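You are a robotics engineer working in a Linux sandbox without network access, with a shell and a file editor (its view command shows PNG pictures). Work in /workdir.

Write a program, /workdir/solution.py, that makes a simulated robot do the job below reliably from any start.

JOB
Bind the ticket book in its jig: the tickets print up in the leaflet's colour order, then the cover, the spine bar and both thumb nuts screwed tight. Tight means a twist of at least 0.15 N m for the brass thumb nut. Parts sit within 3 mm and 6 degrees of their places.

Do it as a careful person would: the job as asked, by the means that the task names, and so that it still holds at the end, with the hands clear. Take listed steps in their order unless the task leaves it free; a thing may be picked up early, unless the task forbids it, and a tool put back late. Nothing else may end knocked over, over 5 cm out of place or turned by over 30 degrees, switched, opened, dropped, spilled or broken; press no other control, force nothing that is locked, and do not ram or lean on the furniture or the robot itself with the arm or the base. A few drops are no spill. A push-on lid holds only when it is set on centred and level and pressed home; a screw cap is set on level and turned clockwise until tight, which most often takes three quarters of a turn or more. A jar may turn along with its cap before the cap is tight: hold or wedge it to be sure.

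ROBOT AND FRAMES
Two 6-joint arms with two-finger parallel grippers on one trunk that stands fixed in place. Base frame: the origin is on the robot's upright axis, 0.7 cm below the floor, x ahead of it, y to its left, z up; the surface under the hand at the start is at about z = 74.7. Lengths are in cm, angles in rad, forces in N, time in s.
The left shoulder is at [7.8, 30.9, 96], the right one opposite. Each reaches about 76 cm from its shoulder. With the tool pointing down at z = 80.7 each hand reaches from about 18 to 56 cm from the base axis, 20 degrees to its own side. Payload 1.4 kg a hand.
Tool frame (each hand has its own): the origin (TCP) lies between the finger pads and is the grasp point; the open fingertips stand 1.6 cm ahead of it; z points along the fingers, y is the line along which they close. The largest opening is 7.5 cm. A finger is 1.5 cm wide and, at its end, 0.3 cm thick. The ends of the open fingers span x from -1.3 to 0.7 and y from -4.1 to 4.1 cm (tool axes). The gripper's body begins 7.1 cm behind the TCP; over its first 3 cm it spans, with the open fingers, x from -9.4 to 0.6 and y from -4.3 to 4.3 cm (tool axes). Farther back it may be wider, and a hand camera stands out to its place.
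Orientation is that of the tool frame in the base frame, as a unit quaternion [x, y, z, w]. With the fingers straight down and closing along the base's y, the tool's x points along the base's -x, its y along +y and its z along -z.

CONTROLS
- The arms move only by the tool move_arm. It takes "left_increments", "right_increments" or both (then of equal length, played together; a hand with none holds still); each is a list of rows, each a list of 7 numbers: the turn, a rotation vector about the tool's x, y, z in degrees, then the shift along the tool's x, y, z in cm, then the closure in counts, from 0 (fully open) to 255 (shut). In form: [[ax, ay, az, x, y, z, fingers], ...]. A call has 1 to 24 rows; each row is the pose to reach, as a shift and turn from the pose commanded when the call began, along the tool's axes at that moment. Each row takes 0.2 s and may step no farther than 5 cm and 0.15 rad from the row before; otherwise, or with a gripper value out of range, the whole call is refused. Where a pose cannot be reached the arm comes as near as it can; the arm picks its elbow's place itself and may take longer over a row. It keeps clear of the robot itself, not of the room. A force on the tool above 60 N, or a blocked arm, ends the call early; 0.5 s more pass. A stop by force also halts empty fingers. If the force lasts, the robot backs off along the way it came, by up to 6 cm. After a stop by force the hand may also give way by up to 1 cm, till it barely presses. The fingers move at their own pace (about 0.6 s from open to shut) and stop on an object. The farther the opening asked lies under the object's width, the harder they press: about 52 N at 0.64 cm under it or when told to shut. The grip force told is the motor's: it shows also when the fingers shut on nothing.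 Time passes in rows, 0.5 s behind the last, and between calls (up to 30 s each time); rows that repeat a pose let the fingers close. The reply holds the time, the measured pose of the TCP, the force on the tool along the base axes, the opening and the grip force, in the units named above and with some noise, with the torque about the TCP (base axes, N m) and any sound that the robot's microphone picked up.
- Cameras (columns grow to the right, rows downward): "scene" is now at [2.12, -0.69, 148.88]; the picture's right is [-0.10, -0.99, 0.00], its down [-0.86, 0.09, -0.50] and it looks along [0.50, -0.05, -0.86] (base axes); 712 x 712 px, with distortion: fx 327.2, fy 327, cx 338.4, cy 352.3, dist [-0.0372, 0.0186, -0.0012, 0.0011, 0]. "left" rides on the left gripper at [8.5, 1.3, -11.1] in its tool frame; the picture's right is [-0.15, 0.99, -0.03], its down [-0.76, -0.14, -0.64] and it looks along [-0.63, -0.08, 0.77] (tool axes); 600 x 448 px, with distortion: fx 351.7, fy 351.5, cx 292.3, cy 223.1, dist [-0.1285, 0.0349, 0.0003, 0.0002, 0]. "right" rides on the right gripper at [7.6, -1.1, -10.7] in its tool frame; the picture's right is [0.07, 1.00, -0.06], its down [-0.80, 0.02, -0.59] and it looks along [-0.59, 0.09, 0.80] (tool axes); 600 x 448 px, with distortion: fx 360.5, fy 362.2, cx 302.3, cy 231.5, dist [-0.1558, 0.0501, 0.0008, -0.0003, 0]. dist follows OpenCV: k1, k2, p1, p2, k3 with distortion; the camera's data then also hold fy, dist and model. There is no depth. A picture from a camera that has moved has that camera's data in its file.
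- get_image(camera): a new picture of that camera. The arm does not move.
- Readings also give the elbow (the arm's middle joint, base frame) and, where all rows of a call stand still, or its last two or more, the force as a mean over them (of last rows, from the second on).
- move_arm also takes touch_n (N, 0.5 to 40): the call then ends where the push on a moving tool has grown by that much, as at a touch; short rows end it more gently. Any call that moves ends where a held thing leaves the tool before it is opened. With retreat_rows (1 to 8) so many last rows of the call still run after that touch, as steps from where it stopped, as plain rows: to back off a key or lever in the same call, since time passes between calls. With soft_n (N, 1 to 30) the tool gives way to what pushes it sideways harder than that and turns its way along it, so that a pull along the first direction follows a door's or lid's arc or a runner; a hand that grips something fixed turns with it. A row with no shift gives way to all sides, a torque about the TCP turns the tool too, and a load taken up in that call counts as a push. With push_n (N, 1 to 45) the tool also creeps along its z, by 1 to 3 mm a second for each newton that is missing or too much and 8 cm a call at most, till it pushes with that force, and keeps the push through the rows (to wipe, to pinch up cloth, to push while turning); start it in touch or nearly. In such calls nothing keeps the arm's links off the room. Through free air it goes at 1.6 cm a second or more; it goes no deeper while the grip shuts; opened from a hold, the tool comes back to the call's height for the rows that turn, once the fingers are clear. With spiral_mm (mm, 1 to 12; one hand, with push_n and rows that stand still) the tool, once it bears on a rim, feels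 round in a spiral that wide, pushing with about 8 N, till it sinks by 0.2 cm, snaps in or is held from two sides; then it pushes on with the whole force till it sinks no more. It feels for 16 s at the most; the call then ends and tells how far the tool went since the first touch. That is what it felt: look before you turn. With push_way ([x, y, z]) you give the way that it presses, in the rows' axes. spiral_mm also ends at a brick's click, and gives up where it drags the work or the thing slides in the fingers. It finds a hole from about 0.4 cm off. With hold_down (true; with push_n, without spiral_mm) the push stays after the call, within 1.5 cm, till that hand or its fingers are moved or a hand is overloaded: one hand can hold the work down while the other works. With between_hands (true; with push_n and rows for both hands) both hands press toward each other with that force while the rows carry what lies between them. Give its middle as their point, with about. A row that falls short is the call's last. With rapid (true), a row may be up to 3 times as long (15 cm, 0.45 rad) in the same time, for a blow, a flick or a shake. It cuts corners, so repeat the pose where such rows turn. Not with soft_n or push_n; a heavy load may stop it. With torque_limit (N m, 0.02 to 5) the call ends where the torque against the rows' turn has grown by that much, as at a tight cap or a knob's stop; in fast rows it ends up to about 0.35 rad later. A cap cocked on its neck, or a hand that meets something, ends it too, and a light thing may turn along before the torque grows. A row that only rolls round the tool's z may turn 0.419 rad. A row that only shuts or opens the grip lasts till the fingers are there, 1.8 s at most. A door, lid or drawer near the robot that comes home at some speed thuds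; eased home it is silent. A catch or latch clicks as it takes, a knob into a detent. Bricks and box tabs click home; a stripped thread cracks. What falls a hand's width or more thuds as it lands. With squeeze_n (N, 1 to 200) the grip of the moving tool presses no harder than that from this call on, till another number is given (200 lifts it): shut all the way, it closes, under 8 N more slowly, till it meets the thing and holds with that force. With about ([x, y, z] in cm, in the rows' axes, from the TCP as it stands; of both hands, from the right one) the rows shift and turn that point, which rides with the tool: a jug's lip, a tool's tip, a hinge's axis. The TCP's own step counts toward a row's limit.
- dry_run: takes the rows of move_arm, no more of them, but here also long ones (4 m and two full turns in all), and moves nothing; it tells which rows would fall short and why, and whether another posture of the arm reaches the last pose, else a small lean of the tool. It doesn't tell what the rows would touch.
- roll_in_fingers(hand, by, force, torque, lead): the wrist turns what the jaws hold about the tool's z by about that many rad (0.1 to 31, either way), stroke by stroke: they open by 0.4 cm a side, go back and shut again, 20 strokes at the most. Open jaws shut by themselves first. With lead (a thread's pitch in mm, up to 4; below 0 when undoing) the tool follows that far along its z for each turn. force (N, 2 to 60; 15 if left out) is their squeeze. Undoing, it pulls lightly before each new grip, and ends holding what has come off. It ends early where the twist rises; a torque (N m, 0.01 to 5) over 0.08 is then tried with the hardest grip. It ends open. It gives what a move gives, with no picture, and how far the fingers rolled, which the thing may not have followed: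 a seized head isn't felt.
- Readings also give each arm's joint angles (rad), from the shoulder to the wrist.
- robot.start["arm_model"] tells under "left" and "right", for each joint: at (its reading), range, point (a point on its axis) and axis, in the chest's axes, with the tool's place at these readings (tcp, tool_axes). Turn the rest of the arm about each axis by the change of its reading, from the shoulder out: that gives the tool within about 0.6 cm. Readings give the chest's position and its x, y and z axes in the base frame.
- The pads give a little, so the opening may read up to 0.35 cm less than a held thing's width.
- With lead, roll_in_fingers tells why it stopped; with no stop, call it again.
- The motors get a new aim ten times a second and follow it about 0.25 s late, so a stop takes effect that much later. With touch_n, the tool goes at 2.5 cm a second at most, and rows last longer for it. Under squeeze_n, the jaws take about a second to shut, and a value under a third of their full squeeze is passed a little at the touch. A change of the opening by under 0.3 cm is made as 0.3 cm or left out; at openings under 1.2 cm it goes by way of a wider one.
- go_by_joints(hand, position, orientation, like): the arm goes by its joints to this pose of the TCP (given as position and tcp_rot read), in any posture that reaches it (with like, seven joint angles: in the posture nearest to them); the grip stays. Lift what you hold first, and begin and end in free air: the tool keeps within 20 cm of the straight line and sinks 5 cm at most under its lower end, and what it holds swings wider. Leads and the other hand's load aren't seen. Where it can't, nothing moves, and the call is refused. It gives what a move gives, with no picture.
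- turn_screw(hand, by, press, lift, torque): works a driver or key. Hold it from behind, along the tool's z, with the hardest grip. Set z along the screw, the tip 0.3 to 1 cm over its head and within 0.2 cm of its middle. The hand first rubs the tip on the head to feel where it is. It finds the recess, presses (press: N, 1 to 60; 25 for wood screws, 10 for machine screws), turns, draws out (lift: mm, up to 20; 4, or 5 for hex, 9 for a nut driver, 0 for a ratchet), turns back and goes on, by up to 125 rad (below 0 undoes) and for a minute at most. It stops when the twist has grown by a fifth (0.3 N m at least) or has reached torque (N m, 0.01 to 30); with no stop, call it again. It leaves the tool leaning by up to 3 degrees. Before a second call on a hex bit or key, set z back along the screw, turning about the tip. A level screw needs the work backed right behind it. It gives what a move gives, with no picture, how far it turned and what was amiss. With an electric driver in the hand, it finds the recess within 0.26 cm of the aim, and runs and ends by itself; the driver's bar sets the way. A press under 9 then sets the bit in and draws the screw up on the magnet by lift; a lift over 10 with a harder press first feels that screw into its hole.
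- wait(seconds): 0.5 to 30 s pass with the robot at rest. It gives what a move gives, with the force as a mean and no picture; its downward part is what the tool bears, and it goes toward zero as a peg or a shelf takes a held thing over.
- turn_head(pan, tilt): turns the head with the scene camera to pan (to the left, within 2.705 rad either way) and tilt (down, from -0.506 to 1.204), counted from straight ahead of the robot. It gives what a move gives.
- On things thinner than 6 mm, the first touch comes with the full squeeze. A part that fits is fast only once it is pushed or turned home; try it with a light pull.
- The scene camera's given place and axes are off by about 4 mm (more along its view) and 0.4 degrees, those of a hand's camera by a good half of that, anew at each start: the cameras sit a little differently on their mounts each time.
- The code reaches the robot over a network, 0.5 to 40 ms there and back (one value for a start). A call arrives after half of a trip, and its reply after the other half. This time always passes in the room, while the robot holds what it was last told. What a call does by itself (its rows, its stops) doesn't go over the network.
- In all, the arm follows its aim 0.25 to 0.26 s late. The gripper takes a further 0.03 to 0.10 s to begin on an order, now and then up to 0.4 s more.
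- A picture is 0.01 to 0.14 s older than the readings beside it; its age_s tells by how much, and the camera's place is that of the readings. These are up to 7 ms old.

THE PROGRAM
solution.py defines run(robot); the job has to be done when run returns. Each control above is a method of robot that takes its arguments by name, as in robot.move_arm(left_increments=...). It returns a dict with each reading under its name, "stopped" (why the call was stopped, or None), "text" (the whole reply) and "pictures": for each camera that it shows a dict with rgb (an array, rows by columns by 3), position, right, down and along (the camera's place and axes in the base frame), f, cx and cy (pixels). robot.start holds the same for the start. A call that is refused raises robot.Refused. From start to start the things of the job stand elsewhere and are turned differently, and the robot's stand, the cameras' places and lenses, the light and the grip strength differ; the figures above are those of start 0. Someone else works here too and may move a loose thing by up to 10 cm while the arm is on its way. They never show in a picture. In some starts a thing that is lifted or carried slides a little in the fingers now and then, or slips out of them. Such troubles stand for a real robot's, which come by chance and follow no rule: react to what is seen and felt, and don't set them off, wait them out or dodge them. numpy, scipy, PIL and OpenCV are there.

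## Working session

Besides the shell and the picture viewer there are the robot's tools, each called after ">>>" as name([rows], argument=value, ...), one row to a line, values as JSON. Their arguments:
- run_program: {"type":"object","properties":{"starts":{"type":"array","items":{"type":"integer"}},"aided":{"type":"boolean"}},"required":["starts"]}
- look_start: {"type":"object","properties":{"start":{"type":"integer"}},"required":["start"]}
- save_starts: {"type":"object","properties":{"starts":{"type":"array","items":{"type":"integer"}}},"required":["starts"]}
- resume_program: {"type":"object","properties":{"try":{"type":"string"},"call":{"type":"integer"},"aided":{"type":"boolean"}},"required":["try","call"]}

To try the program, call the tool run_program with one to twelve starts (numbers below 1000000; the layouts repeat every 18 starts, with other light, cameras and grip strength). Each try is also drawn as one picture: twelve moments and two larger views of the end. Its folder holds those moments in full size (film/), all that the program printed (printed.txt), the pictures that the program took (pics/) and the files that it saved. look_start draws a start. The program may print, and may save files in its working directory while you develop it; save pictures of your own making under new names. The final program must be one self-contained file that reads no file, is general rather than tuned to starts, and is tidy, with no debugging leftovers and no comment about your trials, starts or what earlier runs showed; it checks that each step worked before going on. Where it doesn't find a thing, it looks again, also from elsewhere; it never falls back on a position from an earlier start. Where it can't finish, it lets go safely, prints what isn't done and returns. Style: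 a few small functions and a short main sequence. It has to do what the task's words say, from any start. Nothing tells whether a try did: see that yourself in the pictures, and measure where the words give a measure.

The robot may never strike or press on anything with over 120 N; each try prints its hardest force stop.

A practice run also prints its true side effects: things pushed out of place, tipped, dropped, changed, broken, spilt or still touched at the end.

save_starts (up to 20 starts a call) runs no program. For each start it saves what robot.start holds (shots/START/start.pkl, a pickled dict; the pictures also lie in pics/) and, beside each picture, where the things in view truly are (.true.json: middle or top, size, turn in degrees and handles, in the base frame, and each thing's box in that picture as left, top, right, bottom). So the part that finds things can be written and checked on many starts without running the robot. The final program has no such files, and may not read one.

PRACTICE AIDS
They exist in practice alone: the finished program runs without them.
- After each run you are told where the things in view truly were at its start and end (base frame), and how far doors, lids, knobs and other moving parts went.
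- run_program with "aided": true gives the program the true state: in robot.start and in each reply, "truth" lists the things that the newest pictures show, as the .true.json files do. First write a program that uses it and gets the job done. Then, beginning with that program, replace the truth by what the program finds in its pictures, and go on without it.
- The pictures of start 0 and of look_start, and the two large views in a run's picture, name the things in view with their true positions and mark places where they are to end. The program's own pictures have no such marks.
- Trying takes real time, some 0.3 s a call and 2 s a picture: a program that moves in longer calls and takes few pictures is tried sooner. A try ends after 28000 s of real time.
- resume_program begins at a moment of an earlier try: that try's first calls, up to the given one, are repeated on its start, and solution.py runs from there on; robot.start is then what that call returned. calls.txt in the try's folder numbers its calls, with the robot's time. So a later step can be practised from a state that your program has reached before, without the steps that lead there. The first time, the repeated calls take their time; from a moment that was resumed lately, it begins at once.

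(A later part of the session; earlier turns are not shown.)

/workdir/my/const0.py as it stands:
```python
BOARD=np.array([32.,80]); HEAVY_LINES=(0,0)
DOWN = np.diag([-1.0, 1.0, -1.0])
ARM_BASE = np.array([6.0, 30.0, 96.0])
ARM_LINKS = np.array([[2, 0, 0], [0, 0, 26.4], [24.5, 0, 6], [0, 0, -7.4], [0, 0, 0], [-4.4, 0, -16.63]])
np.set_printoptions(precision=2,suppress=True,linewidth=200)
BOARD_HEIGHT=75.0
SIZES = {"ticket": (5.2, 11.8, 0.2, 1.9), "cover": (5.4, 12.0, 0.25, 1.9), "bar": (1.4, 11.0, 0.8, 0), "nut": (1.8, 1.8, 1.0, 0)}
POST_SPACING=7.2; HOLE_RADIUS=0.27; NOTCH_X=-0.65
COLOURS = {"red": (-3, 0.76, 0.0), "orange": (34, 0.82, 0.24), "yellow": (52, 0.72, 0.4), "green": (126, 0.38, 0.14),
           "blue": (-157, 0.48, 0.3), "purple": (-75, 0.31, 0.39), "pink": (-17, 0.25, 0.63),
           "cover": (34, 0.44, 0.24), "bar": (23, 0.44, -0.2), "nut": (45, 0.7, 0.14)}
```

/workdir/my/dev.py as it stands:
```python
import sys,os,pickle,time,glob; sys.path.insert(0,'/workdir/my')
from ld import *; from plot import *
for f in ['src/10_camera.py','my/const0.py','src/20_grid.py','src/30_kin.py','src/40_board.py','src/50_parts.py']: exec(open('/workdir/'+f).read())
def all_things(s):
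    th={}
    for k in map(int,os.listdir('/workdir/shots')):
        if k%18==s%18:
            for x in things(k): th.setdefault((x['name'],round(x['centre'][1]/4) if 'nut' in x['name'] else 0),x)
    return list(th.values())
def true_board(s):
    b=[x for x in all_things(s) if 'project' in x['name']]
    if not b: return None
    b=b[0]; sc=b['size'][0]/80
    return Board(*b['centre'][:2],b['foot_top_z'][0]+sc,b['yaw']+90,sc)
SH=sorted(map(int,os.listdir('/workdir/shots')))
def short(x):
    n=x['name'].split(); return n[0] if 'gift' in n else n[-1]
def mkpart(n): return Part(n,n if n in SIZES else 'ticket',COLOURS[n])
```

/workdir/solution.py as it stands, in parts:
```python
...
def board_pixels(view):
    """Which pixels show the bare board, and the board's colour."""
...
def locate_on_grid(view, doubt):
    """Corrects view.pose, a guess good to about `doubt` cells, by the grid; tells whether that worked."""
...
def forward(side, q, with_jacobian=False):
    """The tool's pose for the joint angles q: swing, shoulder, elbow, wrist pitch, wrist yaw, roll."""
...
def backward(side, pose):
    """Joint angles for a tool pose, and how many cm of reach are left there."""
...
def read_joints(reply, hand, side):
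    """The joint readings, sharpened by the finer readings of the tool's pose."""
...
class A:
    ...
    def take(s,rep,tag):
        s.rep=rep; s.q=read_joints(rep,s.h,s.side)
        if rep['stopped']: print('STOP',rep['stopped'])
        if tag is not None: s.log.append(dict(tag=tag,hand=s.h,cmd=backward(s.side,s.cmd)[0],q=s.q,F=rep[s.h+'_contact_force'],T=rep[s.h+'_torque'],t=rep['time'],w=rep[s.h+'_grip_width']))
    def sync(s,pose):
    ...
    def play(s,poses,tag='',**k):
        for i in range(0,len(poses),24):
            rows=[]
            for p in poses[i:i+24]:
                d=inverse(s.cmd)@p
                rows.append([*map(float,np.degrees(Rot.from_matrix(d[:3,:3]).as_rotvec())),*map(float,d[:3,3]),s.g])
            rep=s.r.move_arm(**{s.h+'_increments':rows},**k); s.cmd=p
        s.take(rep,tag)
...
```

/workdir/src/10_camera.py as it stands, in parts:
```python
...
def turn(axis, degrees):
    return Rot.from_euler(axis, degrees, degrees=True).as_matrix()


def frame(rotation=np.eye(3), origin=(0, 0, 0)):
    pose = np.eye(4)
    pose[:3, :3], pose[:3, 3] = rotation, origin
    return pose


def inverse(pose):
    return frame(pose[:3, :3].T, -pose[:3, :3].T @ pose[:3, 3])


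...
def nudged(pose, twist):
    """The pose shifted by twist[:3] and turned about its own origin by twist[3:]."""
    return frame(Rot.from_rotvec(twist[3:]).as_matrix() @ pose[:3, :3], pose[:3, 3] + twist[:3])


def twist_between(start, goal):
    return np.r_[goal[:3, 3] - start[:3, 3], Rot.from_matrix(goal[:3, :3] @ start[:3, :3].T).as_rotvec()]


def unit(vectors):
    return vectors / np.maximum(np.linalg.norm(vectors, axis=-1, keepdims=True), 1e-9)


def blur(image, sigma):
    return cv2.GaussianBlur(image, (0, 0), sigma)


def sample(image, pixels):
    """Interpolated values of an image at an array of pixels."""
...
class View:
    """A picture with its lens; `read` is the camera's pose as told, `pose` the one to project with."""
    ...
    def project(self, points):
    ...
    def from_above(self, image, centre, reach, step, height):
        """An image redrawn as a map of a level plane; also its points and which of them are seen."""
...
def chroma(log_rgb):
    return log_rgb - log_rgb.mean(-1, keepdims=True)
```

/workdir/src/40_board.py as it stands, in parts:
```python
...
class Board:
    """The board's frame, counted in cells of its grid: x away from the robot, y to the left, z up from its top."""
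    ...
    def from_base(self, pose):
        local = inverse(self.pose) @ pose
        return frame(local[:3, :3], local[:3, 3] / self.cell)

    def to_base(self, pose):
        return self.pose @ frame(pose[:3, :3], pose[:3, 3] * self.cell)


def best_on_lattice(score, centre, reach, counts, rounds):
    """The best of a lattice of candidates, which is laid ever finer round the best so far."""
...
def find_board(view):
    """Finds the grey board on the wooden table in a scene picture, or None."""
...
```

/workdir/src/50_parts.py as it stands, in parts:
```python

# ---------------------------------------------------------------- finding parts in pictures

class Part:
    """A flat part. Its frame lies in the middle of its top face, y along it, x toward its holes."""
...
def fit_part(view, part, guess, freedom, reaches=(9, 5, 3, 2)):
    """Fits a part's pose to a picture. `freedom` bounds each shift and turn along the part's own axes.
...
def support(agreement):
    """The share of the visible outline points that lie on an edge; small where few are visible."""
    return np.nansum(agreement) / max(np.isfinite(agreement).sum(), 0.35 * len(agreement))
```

```bash
cd /workdir; cat > src/60_arm.py <<'E'


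# ---------------------------------------------------------------- moving and looking with one arm

class Trouble(Exception):
    """A step has not worked."""


def finger_outline(opening):
    """The outlines of the two fingers in the tool frame."""
    return [(FINGER + [0, opening / 2, 0]) * [1, sign, 1] for sign in (1, -1)]


class Arm:
    """One arm. Poses handed in and out are true tool poses in the board's frame."""

    def __init__(self, robot, hand, board):
        self.robot, self.hand, self.board = robot, hand, board
        self.side = 1 if hand == "left" else -1
        self.note(robot.start)
        self.command = forward(self.side, self.q)
        self.closure = 0
        self.mount = None
        self.offsets, self.residue = np.zeros(6), np.zeros(6)
        self.kicks = KICKS.copy()

    def note(self, reply):
        self.reply = reply
        self.q = read_joints(reply, self.hand, self.side)
        self.opening = reply[self.hand + "_grip_width"]

    def true_pose(self, q, offsets):
        sag = -SAG * forward(self.side, q, True)[1][2]
        return forward(self.side, q + offsets + sag)

    def tool(self, q=None):
        return nudged(self.board.from_base(self.true_pose(self.q if q is None else q, self.offsets)), self.residue)

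    def joints_for(self, pose):
        q = backward(self.side, self.board.to_base(nudged(pose, -self.residue)))[0] - self.offsets
        return q + SAG * forward(self.side, q, True)[1][2]

    def room(self, pose):
        """How far inside its reach and its joints' ranges the arm is at a pose; below 0 it can't get there."""
        q, reach = backward(self.side, self.board.to_base(pose))
        q = q - self.offsets
        return min(reach - 0.3, 20 * np.min(q - JOINT_RANGE[0]), 20 * np.min(JOINT_RANGE[1] - q))

    def play(self, path, **options):
        """Plays joint positions, one a row; a row that is too long is split."""
        poses = [self.command]
        for q in path:
            step = twist_between(poses[-1], forward(self.side, q))
            count = int(max(np.linalg.norm(step[:3]) / 4.8, np.linalg.norm(step[3:]) / 0.145)) + 1
            poses += [nudged(poses[-1], step * (i + 1) / count) for i in range(count)]
        for first in range(1, len(poses), 20):
            steps = [inverse(self.command) @ pose for pose in poses[first:first + 20]]
            rows = [np.r_[Rot.from_matrix(step[:3, :3]).as_rotvec(degrees=True), step[:3, 3]].tolist()
                    + [self.closure] for step in steps]
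            self.note(self.robot.move_arm(**{self.hand + "_increments": rows}, **options))
            self.command = poses[first:first + 20][-1]
            if self.reply["stopped"]:
                self.command = forward(self.side, self.q)
                dev("stopped", self.reply["stopped"])  # DEV
                return False
        return True

    def glide(self, *poses, stride=3.5):
        """Goes through poses by the joints, without sinking between them."""
        path = [self.q]
        for pose in poses:
            start, goal = path[-1], self.joints_for(pose)
            ends = [forward(self.side, q) for q in (start, goal)]
            step = twist_between(*ends)
            count = int(max(np.linalg.norm(step[:3]) / stride, np.linalg.norm(step[3:]) / 0.125)) + 1
            for share in np.arange(1, count + 1) / count:
                q = start + share * (goal - start)
                pose, jacobian = forward(self.side, q, True)
                q[1] += max(ends[0][2, 3] + share * step[2] - pose[2, 3], 0) / jacobian[2, 1]
                path.append(q)
        if not self.play(path[1:] + path[-1:]):
            raise Trouble(f"the {self.hand} arm was stopped: {self.reply['stopped']}")

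    def kick(self, step):
        """Moves joints by a small step: a brief overshoot of the command gets each past its friction."""
        before, way = self.q, np.sign(step)
        slots = (way > 0).astype(int), np.arange(6)
        push = np.minimum(abs(step) * KICK_GAIN, abs(step) + 0.015) + self.kicks[slots]
        if not self.play([before + way * push, before + step]):
            raise Trouble(f"the {self.hand} arm was stopped: {self.reply['stopped']}")
        dev_kick(self, step, way * push, self.q - before)  # DEV
        short = np.clip(way * (before + step - self.q), -0.004, 0.004) * (abs(step) < 0.015)
        self.kicks[slots] = np.clip(self.kicks[slots] + 0.7 * short, 0.4 * KICKS[slots], 2 * KICKS[slots])

    def settle(self, pose, slack, tries=10):
        """Brings the tool to within `slack` of a nearby pose, with as few joints as will do."""
        for _ in range(tries):
            error = twist_between(self.tool(), pose) / slack
            if abs(error).max() < 1:
                return True
            slopes = np.kron(np.eye(2), self.board.pose[:3, :3].T) @ forward(self.side, self.q, True)[1]
            slopes /= np.array(slack)[:, None]
            for joints in ([3, 4, 5], [2, 3, 4, 5], [1, 3, 4, 5], [0, 3, 4, 5], [1, 2, 3, 4, 5], list(range(6))):
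                step = np.zeros(6)
                step[joints] = np.linalg.lstsq(slopes[:, joints], error, rcond=None)[0]
                if abs(error - slopes @ step).max() < 0.8:
                    break
            if abs(step).max() > 0.04:
                step = self.joints_for(pose) - self.q
            self.kick(step * (abs(slopes * step).max(0) > 0.25))
        return False

    def grip(self, opening, squeeze):
        self.closure = int(round(255 * np.clip(1 - opening / 7.5, 0, 1)))
        self.play([self.q] * 3, squeeze_n=squeeze)

    def camera_in_tool(self):
        return frame(self.mount[:3, :3], self.mount[:3, 3] / self.board.cell)

    def snap(self):
        return View(self.robot.get_image(camera=self.hand)["pictures"][self.hand])

    def hide_gripper(self, view):
        """Marks the pixels that show the gripper itself."""
        view.pose = self.mount
        mask = np.zeros(view.free.shape, np.uint8)
        body = np.array([[0.7, y, z] for z, way in ((-7.0, 1), (-9.5, -1)) for y in way * np.linspace(-6, 6, 13)])
        for outline in finger_outline(self.opening) + [body]:
            cv2.fillPoly(mask, [np.round(view.project(outline)).astype(np.int32)], 1)
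        view.free = cv2.dilate(mask, np.ones((9, 9))) == 0

    def look(self):
        """A picture from this hand, placed by the grid; it also corrects where the tool is taken to be."""
        view = self.snap()
        self.hide_gripper(view)
        expected = view.pose = self.tool() @ self.camera_in_tool()
        view.placed = locate_on_grid(view, 0.6) and np.all(abs(twist_between(expected, view.pose)) < SURPRISE)
        if view.placed:
            modelled = self.board.from_base(self.true_pose(self.q, self.offsets))
            self.residue = twist_between(modelled, view.pose @ inverse(self.camera_in_tool()))
        else:
            view.pose = expected
        dev_view(self, view, expected)  # DEV
        return view


# ---------------------------------------------------------------- calibration

def mount_by_fingers(views, mount):
    """Corrects the camera's place on the hand by where the open fingers show in its pictures."""
    points, ways = [], []
    for outline in finger_outline(7.5):
        for start, end, count in zip(outline[1:], outline[2:], (24, 8, 2, 2, 8, 12, 24)):
            points += [start + (end - start) * (i + 0.5) / count for i in range(count)]
            ways += [end - start] * count
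    view, points = views[0], np.array(points)
    view.pose = mount
    across = unit(view.project(points + 0.01 * np.array(ways)) - view.project(points))[:, ::-1] * [1, -1]
    images = [blur(v.rgb.astype(np.float32), 0.6) for v in views]

    def contrast(shifts):
        pixels = view.project(points + shifts[:, None])
        return sum(np.sqrt(np.linalg.norm(sample(image, pixels + across) - sample(image, pixels - across), axis=2))
                   for image in images).mean(1)

    shift, _ = best_on_lattice(contrast, (0, 0, 0), (0.7, 0.45, 0.8), (15, 13, 15), 3)
    return frame(mount[:3, :3], mount[:3, 3] - shift)


def match_overview(view, overview):
    """The grid repeats every five cells: moves view.pose to where the picture agrees best with the overview."""
    colourful = [np.minimum(np.linalg.norm(chroma(blur(v.log, 1.0) - v.board_colour), axis=2), 0.4)
                 for v in (view, overview)]
    values, points, seen = view.from_above(colourful[0], (0, 0), BOARD / 2 + 3, 0.5, 0.8)
    shifts = [np.array([x, y, 0]) for x in (0, -5, 5) for y in (0, -5, 5)]
    errors = [np.mean(abs(values[seen] - sample(colourful[1], overview.project(points[seen] + shift))))
              for shift in shifts]
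    view.pose = frame(view.pose[:3, :3], view.pose[:3, 3] + shifts[np.argmin(errors)])


def hand_pose(place, yaw, lean=0.0, tip=0.0):
    """A tool pose with the fingers down, turned by yaw, leant about their closing line and tipped across it."""
    return frame(turn("z", yaw) @ turn("x", tip) @ turn("y", lean) @ DOWN, place)


def within_reach(arm, pose):
    """The pose, drawn in toward the arm's shoulder as far as it has to be."""
    shoulder = arm.board.from_base(frame(origin=ARM_BASE * [1, arm.side, 1]))[:3, 3] + [22, 0, 0]
    for _ in range(40):
        if arm.room(pose) > 0.5:
            break
        pose = frame(pose[:3, :3], pose[:3, 3] + unit((shoulder - pose[:3, 3]) * [1, 1, 0]))
    return pose


def park(arm):
    """Takes the hand up and aside, out of the way of the other arm and of the scene camera."""
    home = arm.board.from_base(frame(DOWN, (24, 0.7 * arm.board.values[1] + 37 * arm.side, 96)))
    if np.linalg.norm(twist_between(arm.tool(), home)[:3]) > 3:
        arm.glide(raised(arm.tool(), TRAVEL_HEIGHT), home, stride=4.2)


def raised(pose, height):
    return frame(pose[:3, :3], (*pose[:2, 3], max(pose[2, 3], height)))


def survey(arm, overview):
    """Looks at the arm's half of the board from several poses; gives joint readings and the views placed."""
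    shots = []
    for x, y, z, yaw, lean in SURVEY:
        arm.glide(within_reach(arm, hand_pose((x, arm.side * y, z), -arm.side * yaw, lean)))
        arm.play([arm.command_joints()])
        shots.append((arm.q, arm.snap()))
    park(arm)
    mounts = np.array([inverse(forward(arm.side, q)) @ view.read for q, view in shots])
    mount = frame(Rot.from_matrix(mounts[:, :3, :3]).mean().as_matrix(), mounts[:, :3, 3].mean(0))
    arm.mount = mount_by_fingers([view for _, view in shots], mount)
    placed = []
    for q, view in shots:
        arm.hide_gripper(view)
        view.pose = arm.tool(q) @ arm.camera_in_tool()
        if locate_on_grid(view, 2.0):
            match_overview(view, overview)
            placed.append((q, view))
    if len(placed) < 2:
        raise Trouble(f"the {arm.hand} camera can't make out the board's grid")
    return placed


def calibrate(arms, surveys):
    """Fits the board's pose and size and each joint's zero error to the surveys."""
    first = arms[0].board.values

    def misfit(values):
        board, errors = Board(*values[:5]), []
        for arm, shots, offsets in zip(arms, surveys, values[5:].reshape(2, 6)):
            errors += [twist_between(board.from_base(arm.true_pose(q, offsets) @ arm.mount), view.pose)
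                       for q, view in shots]
        return np.r_[np.ravel(errors / np.repeat([0.11, 0.004], 3)), values[5:] / 0.03,
                     (values[:5] - first) / [0.8, 0.7, 0.8, 0.6, 0.015]]

    fit = least_squares(misfit, np.r_[first, np.zeros(12)], loss="soft_l1", f_scale=2, x_scale="jac")
    dev("calibrated", fit.x[:4], round(fit.x[4], 4), [len(s) for s in surveys], "rms", fit.fun[:-17].std().round(2), abs(fit.fun).max().round(1))  # DEV
    for arm, offsets in zip(arms, fit.x[5:].reshape(2, 6)):
        arm.board, arm.offsets = Board(*fit.x[:5]), offsets
E
sed -i 's/        arm.play(\[arm.command_joints()\])/        arm.play([arm.q])/' src/60_arm.py
cat >> my/const0.py <<'E'
FINGER = np.array([[-5.6, 0, -6.0], [-4.06, 0, -3.5], [-1.86, 0, 0], [-0.53, 0, 1.5], [0.54, 0, 1.5], [0.54, 0.31, 1.5],
                   [0.6, 0.47, 0], [0.6, 1.02, -2], [0.6, 2.3, -5], [0.6, 2.7, -7.2]])
SAG = np.array([0, 0, 0, 0.0008, 0, 0])
JOINT_RANGE = np.array([[-1.5, -1.4, -1.15, -3.0, -1.4, -2.03], [1.5, 2.0, 1.4, -0.06, 1.4, 2.03]])
KICKS = np.array([[0.013, 0.046, 0.034, 0.018, 0.02, 0.02], [0.013, 0.036, 0.026, 0.018, 0.02, 0.02]])
KICK_GAIN = np.array([2.2, 1.6, 1.4, 2.2, 2.2, 2.2])
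SURPRISE = np.repeat([1.6, 0.07], 3)
TRAVEL_HEIGHT = 9.0
SURVEY = [(-10, 28, 14, -50, 0), (5, 26, 9, 10, -10), (-9, 8, 11, 20, 5), (4, 1, 12, 45, 0), (5, -1, 8.5, 90, -10)]
E
sed -i "s#'src/50_parts.py'\]#'src/50_parts.py','src/60_arm.py']#" my/dev.py
cat > my/devlib.py <<'E'

import pickle, time
np.set_printoptions(precision=2, suppress=True, linewidth=200)
DEV = dict(views=[], kicks=[], robot=None, calls=0, t0=time.time(), out=open("dev.txt", "w"), truth=None)
def dev(*a):
    print(f"[{DEV['calls']}]", *a, file=DEV["out"], flush=True)
def dev_kick(arm, step, push, moved):
    DEV["kicks"].append((arm.hand, step, push, moved, arm.q))
def dev_view(arm, view, expected):
    tw = twist_between(expected, view.pose)
    if not view.placed: dev("  view NOT placed", getattr(view, "debug", {}).get("frac"))
    view.call = DEV["calls"]; view.surprise = tw
    DEV["views"].append(dict(call=DEV["calls"], hand=arm.hand, pic=DEV["pic"], pose=view.pose, placed=view.placed, mount=arm.mount, opening=arm.opening,
                             board=arm.board.values, tool=arm.tool(), q=arm.q, offsets=arm.offsets, truth=DEV["truth"], colour=view.board_colour, marks=[]))
def dev_mark(part, pose):
    if DEV["views"]: DEV["views"][-1]["marks"].append((part.name, pose))
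def deg(tw): return np.r_[tw[:3], np.degrees(tw[3:])]
class Spy:
    def __init__(s, robot):
        s.r = robot; s.start = robot.start; s.Refused = robot.Refused; DEV["truth"] = robot.start.get("truth")
    def __getattr__(s, name):
        def call(**k):
            r = getattr(s.r, name)(**k); DEV["calls"] += 1
            if r.get("truth"): DEV["truth"] = r["truth"]
            if name == "get_image": DEV["pic"] = {a: b for a, b in r["pictures"][k["camera"]].items() if a != "rgb"}
            for key in r:
                if "sound" in key or "heard" in key: dev("  SOUND", r[key])
            return r
        return call
def truth_of(board, name):
    out = []
    for x in DEV["truth"] or []:
        n = x["name"].split()
        if (n[0] if "gift" in n else n[-1]) == name:
            P = frame(turn("z", x["yaw"] + 90), x["centre"]); out.append((DEV["true_board"].from_base(P), x))
    return out
def dev_start(robot):
    b = [x for x in robot.start.get("truth") or [] if "project" in x["name"]]
    if b:
        b = b[0]; sc = b["size"][0] / 80
        DEV["true_board"] = Board(*b["centre"][:2], b["foot_top_z"][0] + sc, b["yaw"] + 90, sc); dev("true board", DEV["true_board"].values, sc)
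    return Spy(robot)
def dev_end():
    dev("real time", round(time.time() - DEV["t0"]), "cpu", round(time.process_time()))
    pickle.dump(dict(views=DEV["views"], kicks=DEV["kicks"]), open("log.pkl", "wb"))
E
cat > my/exp.sh <<'E'
#!/bin/bash
cd /workdir; cat src/10_camera.py my/const0.py src/[2-6]*.py my/devlib.py $1 > solution.py
E
chmod +x my/exp.sh; cat > my/e1.py <<'E'
FINE=np.array([.03,.03,.1,.015,.015,.006]); MID=np.array([.12,.12,.12,.015,.015,.02])
def setup(robot):
    ov=View(robot.start['pictures']['scene']); board=find_board(ov)
    arms=[Arm(robot,h,board) for h in('left','right')]
    for a in arms: park(a)
    ov=View(robot.get_image(camera='scene')['pictures']['scene']); board=find_board(ov)
    for a in arms: a.board=board
    ov.pose=board.from_base(ov.read); ov.board_colour=board_pixels(ov)[1]
    calibrate(arms,[survey(a,ov) for a in arms]); return arms
def up(p,d): return nudged(p,np.array([0,0,d,0,0,0.]))
def run(robot):
  robot=dev_start(robot)
  try:
    arms=setup(robot); s=arms[0].board.cell
    for name,arm,sq,off in (('pink',arms[1],8,0),('green',arms[1],20,.1),('purple',arms[0],50,.15),('blue',arms[0],12,.2)):
        part=Part(name,'ticket',COLOURS[name]); P=truth_of(arm.board,name)[0][0]; P[2,3]=1.0
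        G=hand_pose((0,0.25*arm.side,-.75+1.55/s),-90*arm.side)
        arm.glide(raised(P@G,9),up(P@G,2.5)); arm.settle(up(P@G,2.5),MID*3)
        v=arm.look(); P,ag=fit_part(v,part,P,[1,1,1e-4,1e-5,1e-5,.2]); dev(name,'seen',support(ag),deg(v.surprise)); dev_mark(part,P)
        arm.glide(up(P@G,.4)); ok=arm.settle(P@G,MID); v=arm.look(); dev('down',ok,deg(twist_between(P@G,arm.tool()))); arm.settle(P@G,MID)
        arm.grip(0,sq); dev('grip',arm.opening,arm.reply[arm.hand+'_gripper_force']); arm.grip(0,sq); dev('grip',arm.opening,arm.reply[arm.hand+'_gripper_force'])
        v=arm.look(); P,ag=fit_part(v,part,P,[1,1,1,.1,.1,.2]); H=inverse(arm.tool())@P; dev('held',support(ag),P[2],deg(twist_between(inverse(G),H))); dev_mark(part,P)
        goal=frame(origin=(5+off,0,4.2+.2+.2))
        arm.glide(raised(arm.tool(),8),raised(goal@inverse(H),8),up(goal,.6)@inverse(H))
        for i in range(6):
            ok=arm.settle(up(goal,.5*(i==0))@inverse(H),FINE if i else MID*2)
            v=arm.look(); P,ag=fit_part(v,part,arm.tool()@H,[1,1,1,.1,.1,.2],(5,3,2)); H2=inverse(arm.tool())@P; e=twist_between(goal,P); dev_mark(part,P)
            dev('hover',ok,round(support(ag),2),deg(e),'slip',deg(twist_between(H,H2)),'surprise',deg(v.surprise)); H=H2
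            if i and np.all(abs(e)<FINE*1.3): break
        for i in range(3):
            arm.settle(up(goal,-.6-.6*i)@inverse(H),MID*1.5,3)
            v=arm.look(); P,ag=fit_part(v,part,arm.tool()@H,[1,1,1,.1,.1,.2]); H2=inverse(arm.tool())@P; dev_mark(part,P)
            dev('lower',round(support(ag),2),deg(twist_between(goal,P)),'slip',deg(twist_between(H,H2)),arm.reply[arm.hand+'_contact_force'])
        arm.grip(arm.opening+.8,sq); arm.glide(up(arm.tool(),4)); arm.look(); dev('end',truth_of(arm.board,name)[0][1]); arm.closure=0
        if name in('green','blue'): park(arm)
    robot.get_image(camera='scene')
  finally: dev_end()
E
my/exp.sh my/e1.py
```

```text
(no output)
```

>>> run_program(starts=[0], aided=true)

```text
start 0: the program ran to its end; ended at 311 s after 324 calls; force stops 0; side effects: none; picture: runs/009_start0/film.png
truly, at the start (base frame, cm): red gift ticket middle [34.9, -36.6, 76.4], turned 72.0 degrees; orange gift ticket middle [44.8, 21.0, 76.4], turned 87.0 degrees; yellow gift ticket middle [44.7, 7.4, 76.4], turned 78.0 degrees; green gift ticket middle [46.4, -22.2, 76.4], turned -84.0 degrees; blue gift ticket middle [33.7, 20.9, 76.4], turned -103.0 degrees; purple gift ticket middle [34.5, 7.6, 76.4], turned -100.0 degrees; pink gift ticket middle [34.6, -21.9, 76.4], turned -86.0 degrees; ticket book cover middle [46.4, -36.2, 76.4], turned -114.0 degrees; spine bar middle [31.4, -4.8, 76.0], turned 36.0 degrees; brass thumb nut middle [27.6, -29.9, 76.1], turned 155.0 degrees; brass thumb nut middle [25.7, 14.0, 76.1], turned 69.0 degrees; grey project board middle [38.6, -7.5, 75.8], turned -89.0 degrees; ticket book back middle [43.2, -7.4, 77.9], turned -89.0 degrees; pack of backing boards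 middle [51.1, 63.6, 75.5], turned -11.0 degrees; ticket book leaflet middle [67.4, -7.3, 87.9], turned -91.0 degrees
truly, at the end (base frame, cm): red gift ticket middle [34.9, -36.6, 76.4], turned 72.0 degrees; orange gift ticket middle [44.8, 21.0, 76.4], turned 87.0 degrees; yellow gift ticket middle [44.7, 7.4, 76.4], turned 78.0 degrees; green gift ticket middle [43.3, -7.3, 76.8], turned -89.0 degrees; blue gift ticket middle [40.3, -4.6, 77.2], turned -85.0 degrees; purple gift ticket middle [40.3, -4.5, 77.1], turned -87.0 degrees; pink gift ticket middle [43.3, -7.3, 76.7], turned -89.0 degrees; ticket book cover middle [46.4, -36.2, 76.4], turned -114.0 degrees; spine bar middle [31.4, -4.8, 76.0], turned 36.0 degrees; brass thumb nut middle [27.6, -29.9, 76.1], turned 155.0 degrees; brass thumb nut middle [25.7, 14.0, 76.1], turned 69.0 degrees; grey project board middle [38.6, -7.5, 75.8], turned -89.0 degrees; ticket book back middle [43.2, -7.4, 77.9], turned -89.0 degrees
```

```bash
cd /workdir; cat $(ls -d runs/* | tail -1)/dev.txt
```

```text
[0] true board [38.6  -7.5  75.62  1.    0.93] 0.925
[35] calibrated [38.76 -8.02 75.79 -0.58] 0.9215 [5, 5] rms 0.9 2.9
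[39] pink seen 1.0 [ 0.12 -0.22  0.01  0.22 -0.09  0.1 ]
[50] down True [-0.11  0.09  0.09 -0.48  0.13  0.23]
[51] grip 6.01 0.0
[52] grip 4.76 13.4
[53] held 1.0 [ 0.   -0.    1.    1.03] [ 0.11  0.02  0.06  0.18 -0.46  0.1 ]
[57] hover True 0.96 [-0.16  0.04  0.17  0.41 -0.84  0.6 ] slip [ 0.01 -0.01 -0.02 -0.11  0.17  0.03] surprise [-0.24  0.09 -0.1  -0.3   0.26  0.03]
[59] hover True 1.0 [ 0.06 -0.    0.03 -0.24 -0.86  0.07] slip [ 0.    0.   -0.01  0.14 -0.13 -0.01] surprise [ 0.02 -0.02 -0.    0.1  -0.06 -0.07]
[64] hover True 0.96 [-0.08 -0.04 -0.02  0.28 -0.08  0.06] slip [-0.   -0.    0.   -0.04  0.05  0.  ] surprise [-0.03  0.01  0.01 -0.14  0.08  0.06]
[70] hover True 0.96 [ 0.06 -0.01 -0.02  0.31 -0.44 -0.03] slip [ 0.    0.   -0.    0.03 -0.02  0.05] surprise [ 0.02 -0.04 -0.01  0.12 -0.02 -0.09]
[73] hover True 0.95 [-0.02  0.05 -0.04  0.43 -0.26  0.2 ] slip [-0.    0.    0.01  0.07  0.   -0.05] surprise [-0.03  0.09  0.02 -0.12  0.02  0.09]
[80] hover True 0.99 [ 0.04 -0.06 -0.01  0.27 -0.42  0.06] slip [-0.   -0.    0.   -0.05 -0.08  0.05] surprise [ 0.03 -0.07 -0.    0.08 -0.04 -0.01]
[82] lower 0.89 [-0.09 -0.08 -0.64  0.51 -0.72  0.13] slip [ 0.01 -0.   -0.03  0.22  0.07 -0.07] [-0.4, -0.2, -1.0]
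[84] lower 0.87 [-0.04 -0.04 -1.05  0.8  -0.82  0.11] slip [ 0.01 -0.01 -0.02 -0.04 -0.02 -0.04] [1.3, 1.8, 0.5]
[86] lower 0.88 [ 0.05  0.02 -1.61  0.77 -1.02  0.13] slip [ 0.01 -0.   -0.02  0.1   0.04 -0.07] [-2.4, -2.9, -1.2]
[89] end {'name': 'pink gift ticket', 'centre': [43.2, -7.3, 76.7], 'size': [10.9, 4.8, 0.2], 'yaw': -89.0, 'tilt': 0, 'foot_top_z': [76.6, 76.7]}
[93] green seen 1.0 [ 0.22  0.24  0.2   0.16 -0.23  0.04]
[98] down True [0.11 0.13 0.1  0.07 0.28 0.  ]
[101] grip 5.46 0.0
[102] grip 4.73 20.0
[103] held 1.0 [0.   0.   1.   1.03] [ 0.    0.02 -0.16  0.11 -0.24 -0.  ]
[108] hover True 0.89 [-0.19 -0.2   0.11 -0.61 -0.57 -0.34] slip [ 0.02 -0.01 -0.    0.48  0.06  0.15] surprise [-0.21  0.   -0.11 -0.38  0.18  0.2 ]
[115] hover True 0.81 [ 0.04 -0.1   0.03  0.3   0.01 -0.03] slip [-0.01  0.   -0.01 -0.49  0.13 -0.01] surprise [ 0.01 -0.08  0.01 -0.07  0.01 -0.13]
[117] hover True 0.85 [-0.02 -0.   -0.03  0.84  0.47 -0.04] slip [ 0.   -0.    0.03 -0.25 -0.25  0.01] surprise [-0.02  0.03  0.   -0.02  0.01  0.03]
[121] lower 0.84 [-0.12 -0.07 -0.57  0.61 -1.06  0.09] slip [ 0.01  0.01 -0.09  1.31  0.4  -0.13] [-1.2, -1.1, 0.3]
[123] lower 0.8 [ 0.09  0.08 -0.97  1.22 -0.38  0.06] slip [-0.    0.01 -0.03  0.28 -0.   -0.1 ] [-1.6, -1.4, 0.3]
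[126] lower 0.86 [-0.08 -0.05 -1.88  0.58  0.3   0.02] slip [ 0.01  0.   -0.06  0.42  0.09 -0.07] [-3.4, -2.2, -0.4]
[129] end {'name': 'green gift ticket', 'centre': [43.2, -7.4, 76.8], 'size': [10.9, 4.8, 0.2], 'yaw': -89.0, 'tilt': 0, 'foot_top_z': [76.7, 76.9]}
[134] purple seen 1.0 [-0.02  0.22  0.06 -0.02  0.02 -0.12]
[140] down True [ 0.17 -0.05  0.11  0.05  0.16  0.47]
[142] grip 4.71 52.0
[143] grip 4.71 51.8
[144] held 1.0 [-0.    0.    1.    1.02] [-0.03  0.   -0.06 -0.36  0.1   0.13]
[156] hover False 0.99 [-2.52  2.42  0.05  0.01  0.13  0.32] slip [ 0.   -0.   -0.01  0.18 -0.05 -0.  ] surprise [ 0.25 -0.61 -0.16  0.66  0.46 -0.07]
[167] hover False 0.96 [-1.91  2.17  0.09 -1.1  -1.03  0.04] slip [ 0.    0.   -0.01 -0.08  0.15  0.04] surprise [-0.15  0.09 -0.15  0.13  0.08 -0.04]
[178] hover False 0.99 [-2.12  2.48 -0.19 -0.21 -0.42  0.08] slip [ 0.    0.    0.   -0.34 -0.07 -0.01] surprise [ 0.23 -0.14  0.31 -0.5  -0.43  0.11]
[189] hover False 1.0 [-2.68  3.07 -1.21  0.71  0.77 -0.06] slip [ 0.01 -0.   -0.01  0.06 -0.04  0.01] surprise [-0.09  0.32 -0.16  0.1   0.16  0.04]
[200] hover False 1.0 [-2.98  3.19 -1.93  1.55  1.57  0.01] slip [-0.02 -0.    0.03  0.15 -0.03  0.03] surprise [-0.05 -0.16  0.08  0.01 -0.04 -0.07]
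[211] hover False 1.0 [-2.97  3.37 -2.25  1.77  1.58  0.14] slip [-0.    0.    0.01 -0.03 -0.08 -0.03] surprise [-0.03  0.05 -0.08  0.07  0.07 -0.04]
[215] lower 1.0 [-2.99  3.15 -2.31  1.32  1.05 -0.06] slip [ 0.   -0.    0.   -0.06  0.05  0.  ] [3.7, -3.3, -1.8]
[219] lower 1.0 [-2.74  3.08 -2.35  0.95  0.67  0.09] slip [ 0.    0.    0.   -0.08  0.07 -0.01] [-0.8, -1.3, -0.4]
[223] lower 1.0 [-2.49  2.8  -2.36  0.46  0.12  0.05] slip [ 0.01  0.   -0.02 -0.1   0.16  0.03] [-1.2, 0.8, 0.4]
[226] end {'name': 'purple gift ticket', 'centre': [41.0, -4.9, 77.1], 'size': [10.9, 4.8, 0.2], 'yaw': -89.0, 'tilt': 0, 'foot_top_z': [76.9, 77.2]}
[229] blue seen 1.0 [-0.06  0.15  0.24 -0.6  -0.29 -0.08]
[237] down True [ 0.01  0.11  0.   -0.16  0.22  0.36]
[238] grip 6.01 0.0
[239] grip 4.76 13.3
[240] held 1.0 [-0.    0.    1.    1.02] [-0.1   0.   -0.01 -0.17  0.33  0.34]
[252] hover False 1.0 [-3.2   3.42 -1.75  1.6   0.99  0.35] slip [ 0.   -0.    0.01 -0.11 -0.12 -0.03] surprise [-0.05 -0.06 -0.24  0.55  0.21  0.05]
[263] hover False 0.99 [-2.63  2.8  -1.2   0.67  0.9  -0.06] slip [ 0.01  0.01 -0.03  0.22  0.05 -0.01] surprise [ 0.21 -0.16 -0.03  0.05  0.25 -0.01]
[274] hover False 1.0 [-2.25  2.37 -0.1  -0.53 -0.29 -0.01] slip [ 0.   -0.   -0.01  0.24  0.08  0.09] surprise [ 0.01  0.1   0.09 -0.22 -0.19  0.13]
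[285] hover False 1.0 [-2.57  2.67 -0.88  0.28 -0.24 -0.03] slip [ 0.    0.    0.   -0.53 -0.02 -0.08] surprise [-0.09  0.01 -0.03  0.11  0.03 -0.1 ]
[296] hover False 1.0 [-3.09  3.4  -1.97  1.73  1.67  0.18] slip [-0.01 -0.    0.02  0.04 -0.07  0.  ] surprise [-0.01 -0.04 -0.06  0.18  0.12 -0.06]
[307] hover False 0.94 [-2.53  2.88 -0.96  0.49  0.52  0.11] slip [ 0.01  0.   -0.02  0.08  0.07  0.02] surprise [ 0.01 -0.1   0.06 -0.1  -0.04 -0.05]
[311] lower 1.0 [-2.53  2.87 -1.93  0.69  0.77  0.13] slip [-0.01 -0.    0.03  0.07 -0.   -0.02] [2.6, -2.7, -1.4]
[315] lower 0.93 [-2.59  2.97 -2.35  1.08  1.3   0.06] slip [-0.01  0.   -0.    0.42  0.12  0.03] [0.0, -0.7, 4.7]
[319] lower 0.93 [-2.66  3.05 -2.34  1.11  0.61 -0.06] slip [-0.    0.   -0.01  0.28  0.16  0.03] [1.9, -3.8, 5.9]
[322] end {'name': 'blue gift ticket', 'centre': [40.3, -4.6, 77.2], 'size': [10.9, 4.8, 0.2], 'yaw': -85.0, 'tilt': 0, 'foot_top_z': [77.1, 77.4]}
[324] real time 553 cpu 12
```

```bash
cd /workdir; ls; ls src my; wc -l src/* my/*.py
```

```text
my
pics
runs
shots
solution.py
src
start0
my:
a.png
all0.png
all1.png
all2.png
b.png
base0.py
base1.py
const0.py
dev.py
devlib.py
e1.py
exp.sh
kin.py
ld.py
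m.png
mont.py
plot.py
t1.py
t10.py
t11.py
t12.py
t2.py
t3.py
t4.py
t5.py
t6.py
t7.py
t8.py
t9.py

src:
10_camera.py
20_grid.py
30_kin.py
40_board.py
50_parts.py
60_arm.py
  104 src/10_camera.py
  124 src/20_grid.py
   43 src/30_kin.py
   49 src/40_board.py
  119 src/50_parts.py
  245 src/60_arm.py
   32 my/base0.py
   26 my/base1.py
   20 my/const0.py
   18 my/dev.py
   45 my/devlib.py
   37 my/e1.py
   12 my/kin.py
    8 my/ld.py
   14 my/mont.py
   21 my/plot.py
   16 my/t1.py
   24 my/t10.py
   19 my/t11.py
   25 my/t12.py
   23 my/t2.py
   13 my/t3.py
   19 my/t4.py
   18 my/t5.py
   11 my/t6.py
   28 my/t7.py
   18 my/t8.py
   45 my/t9.py
 1176 total
```

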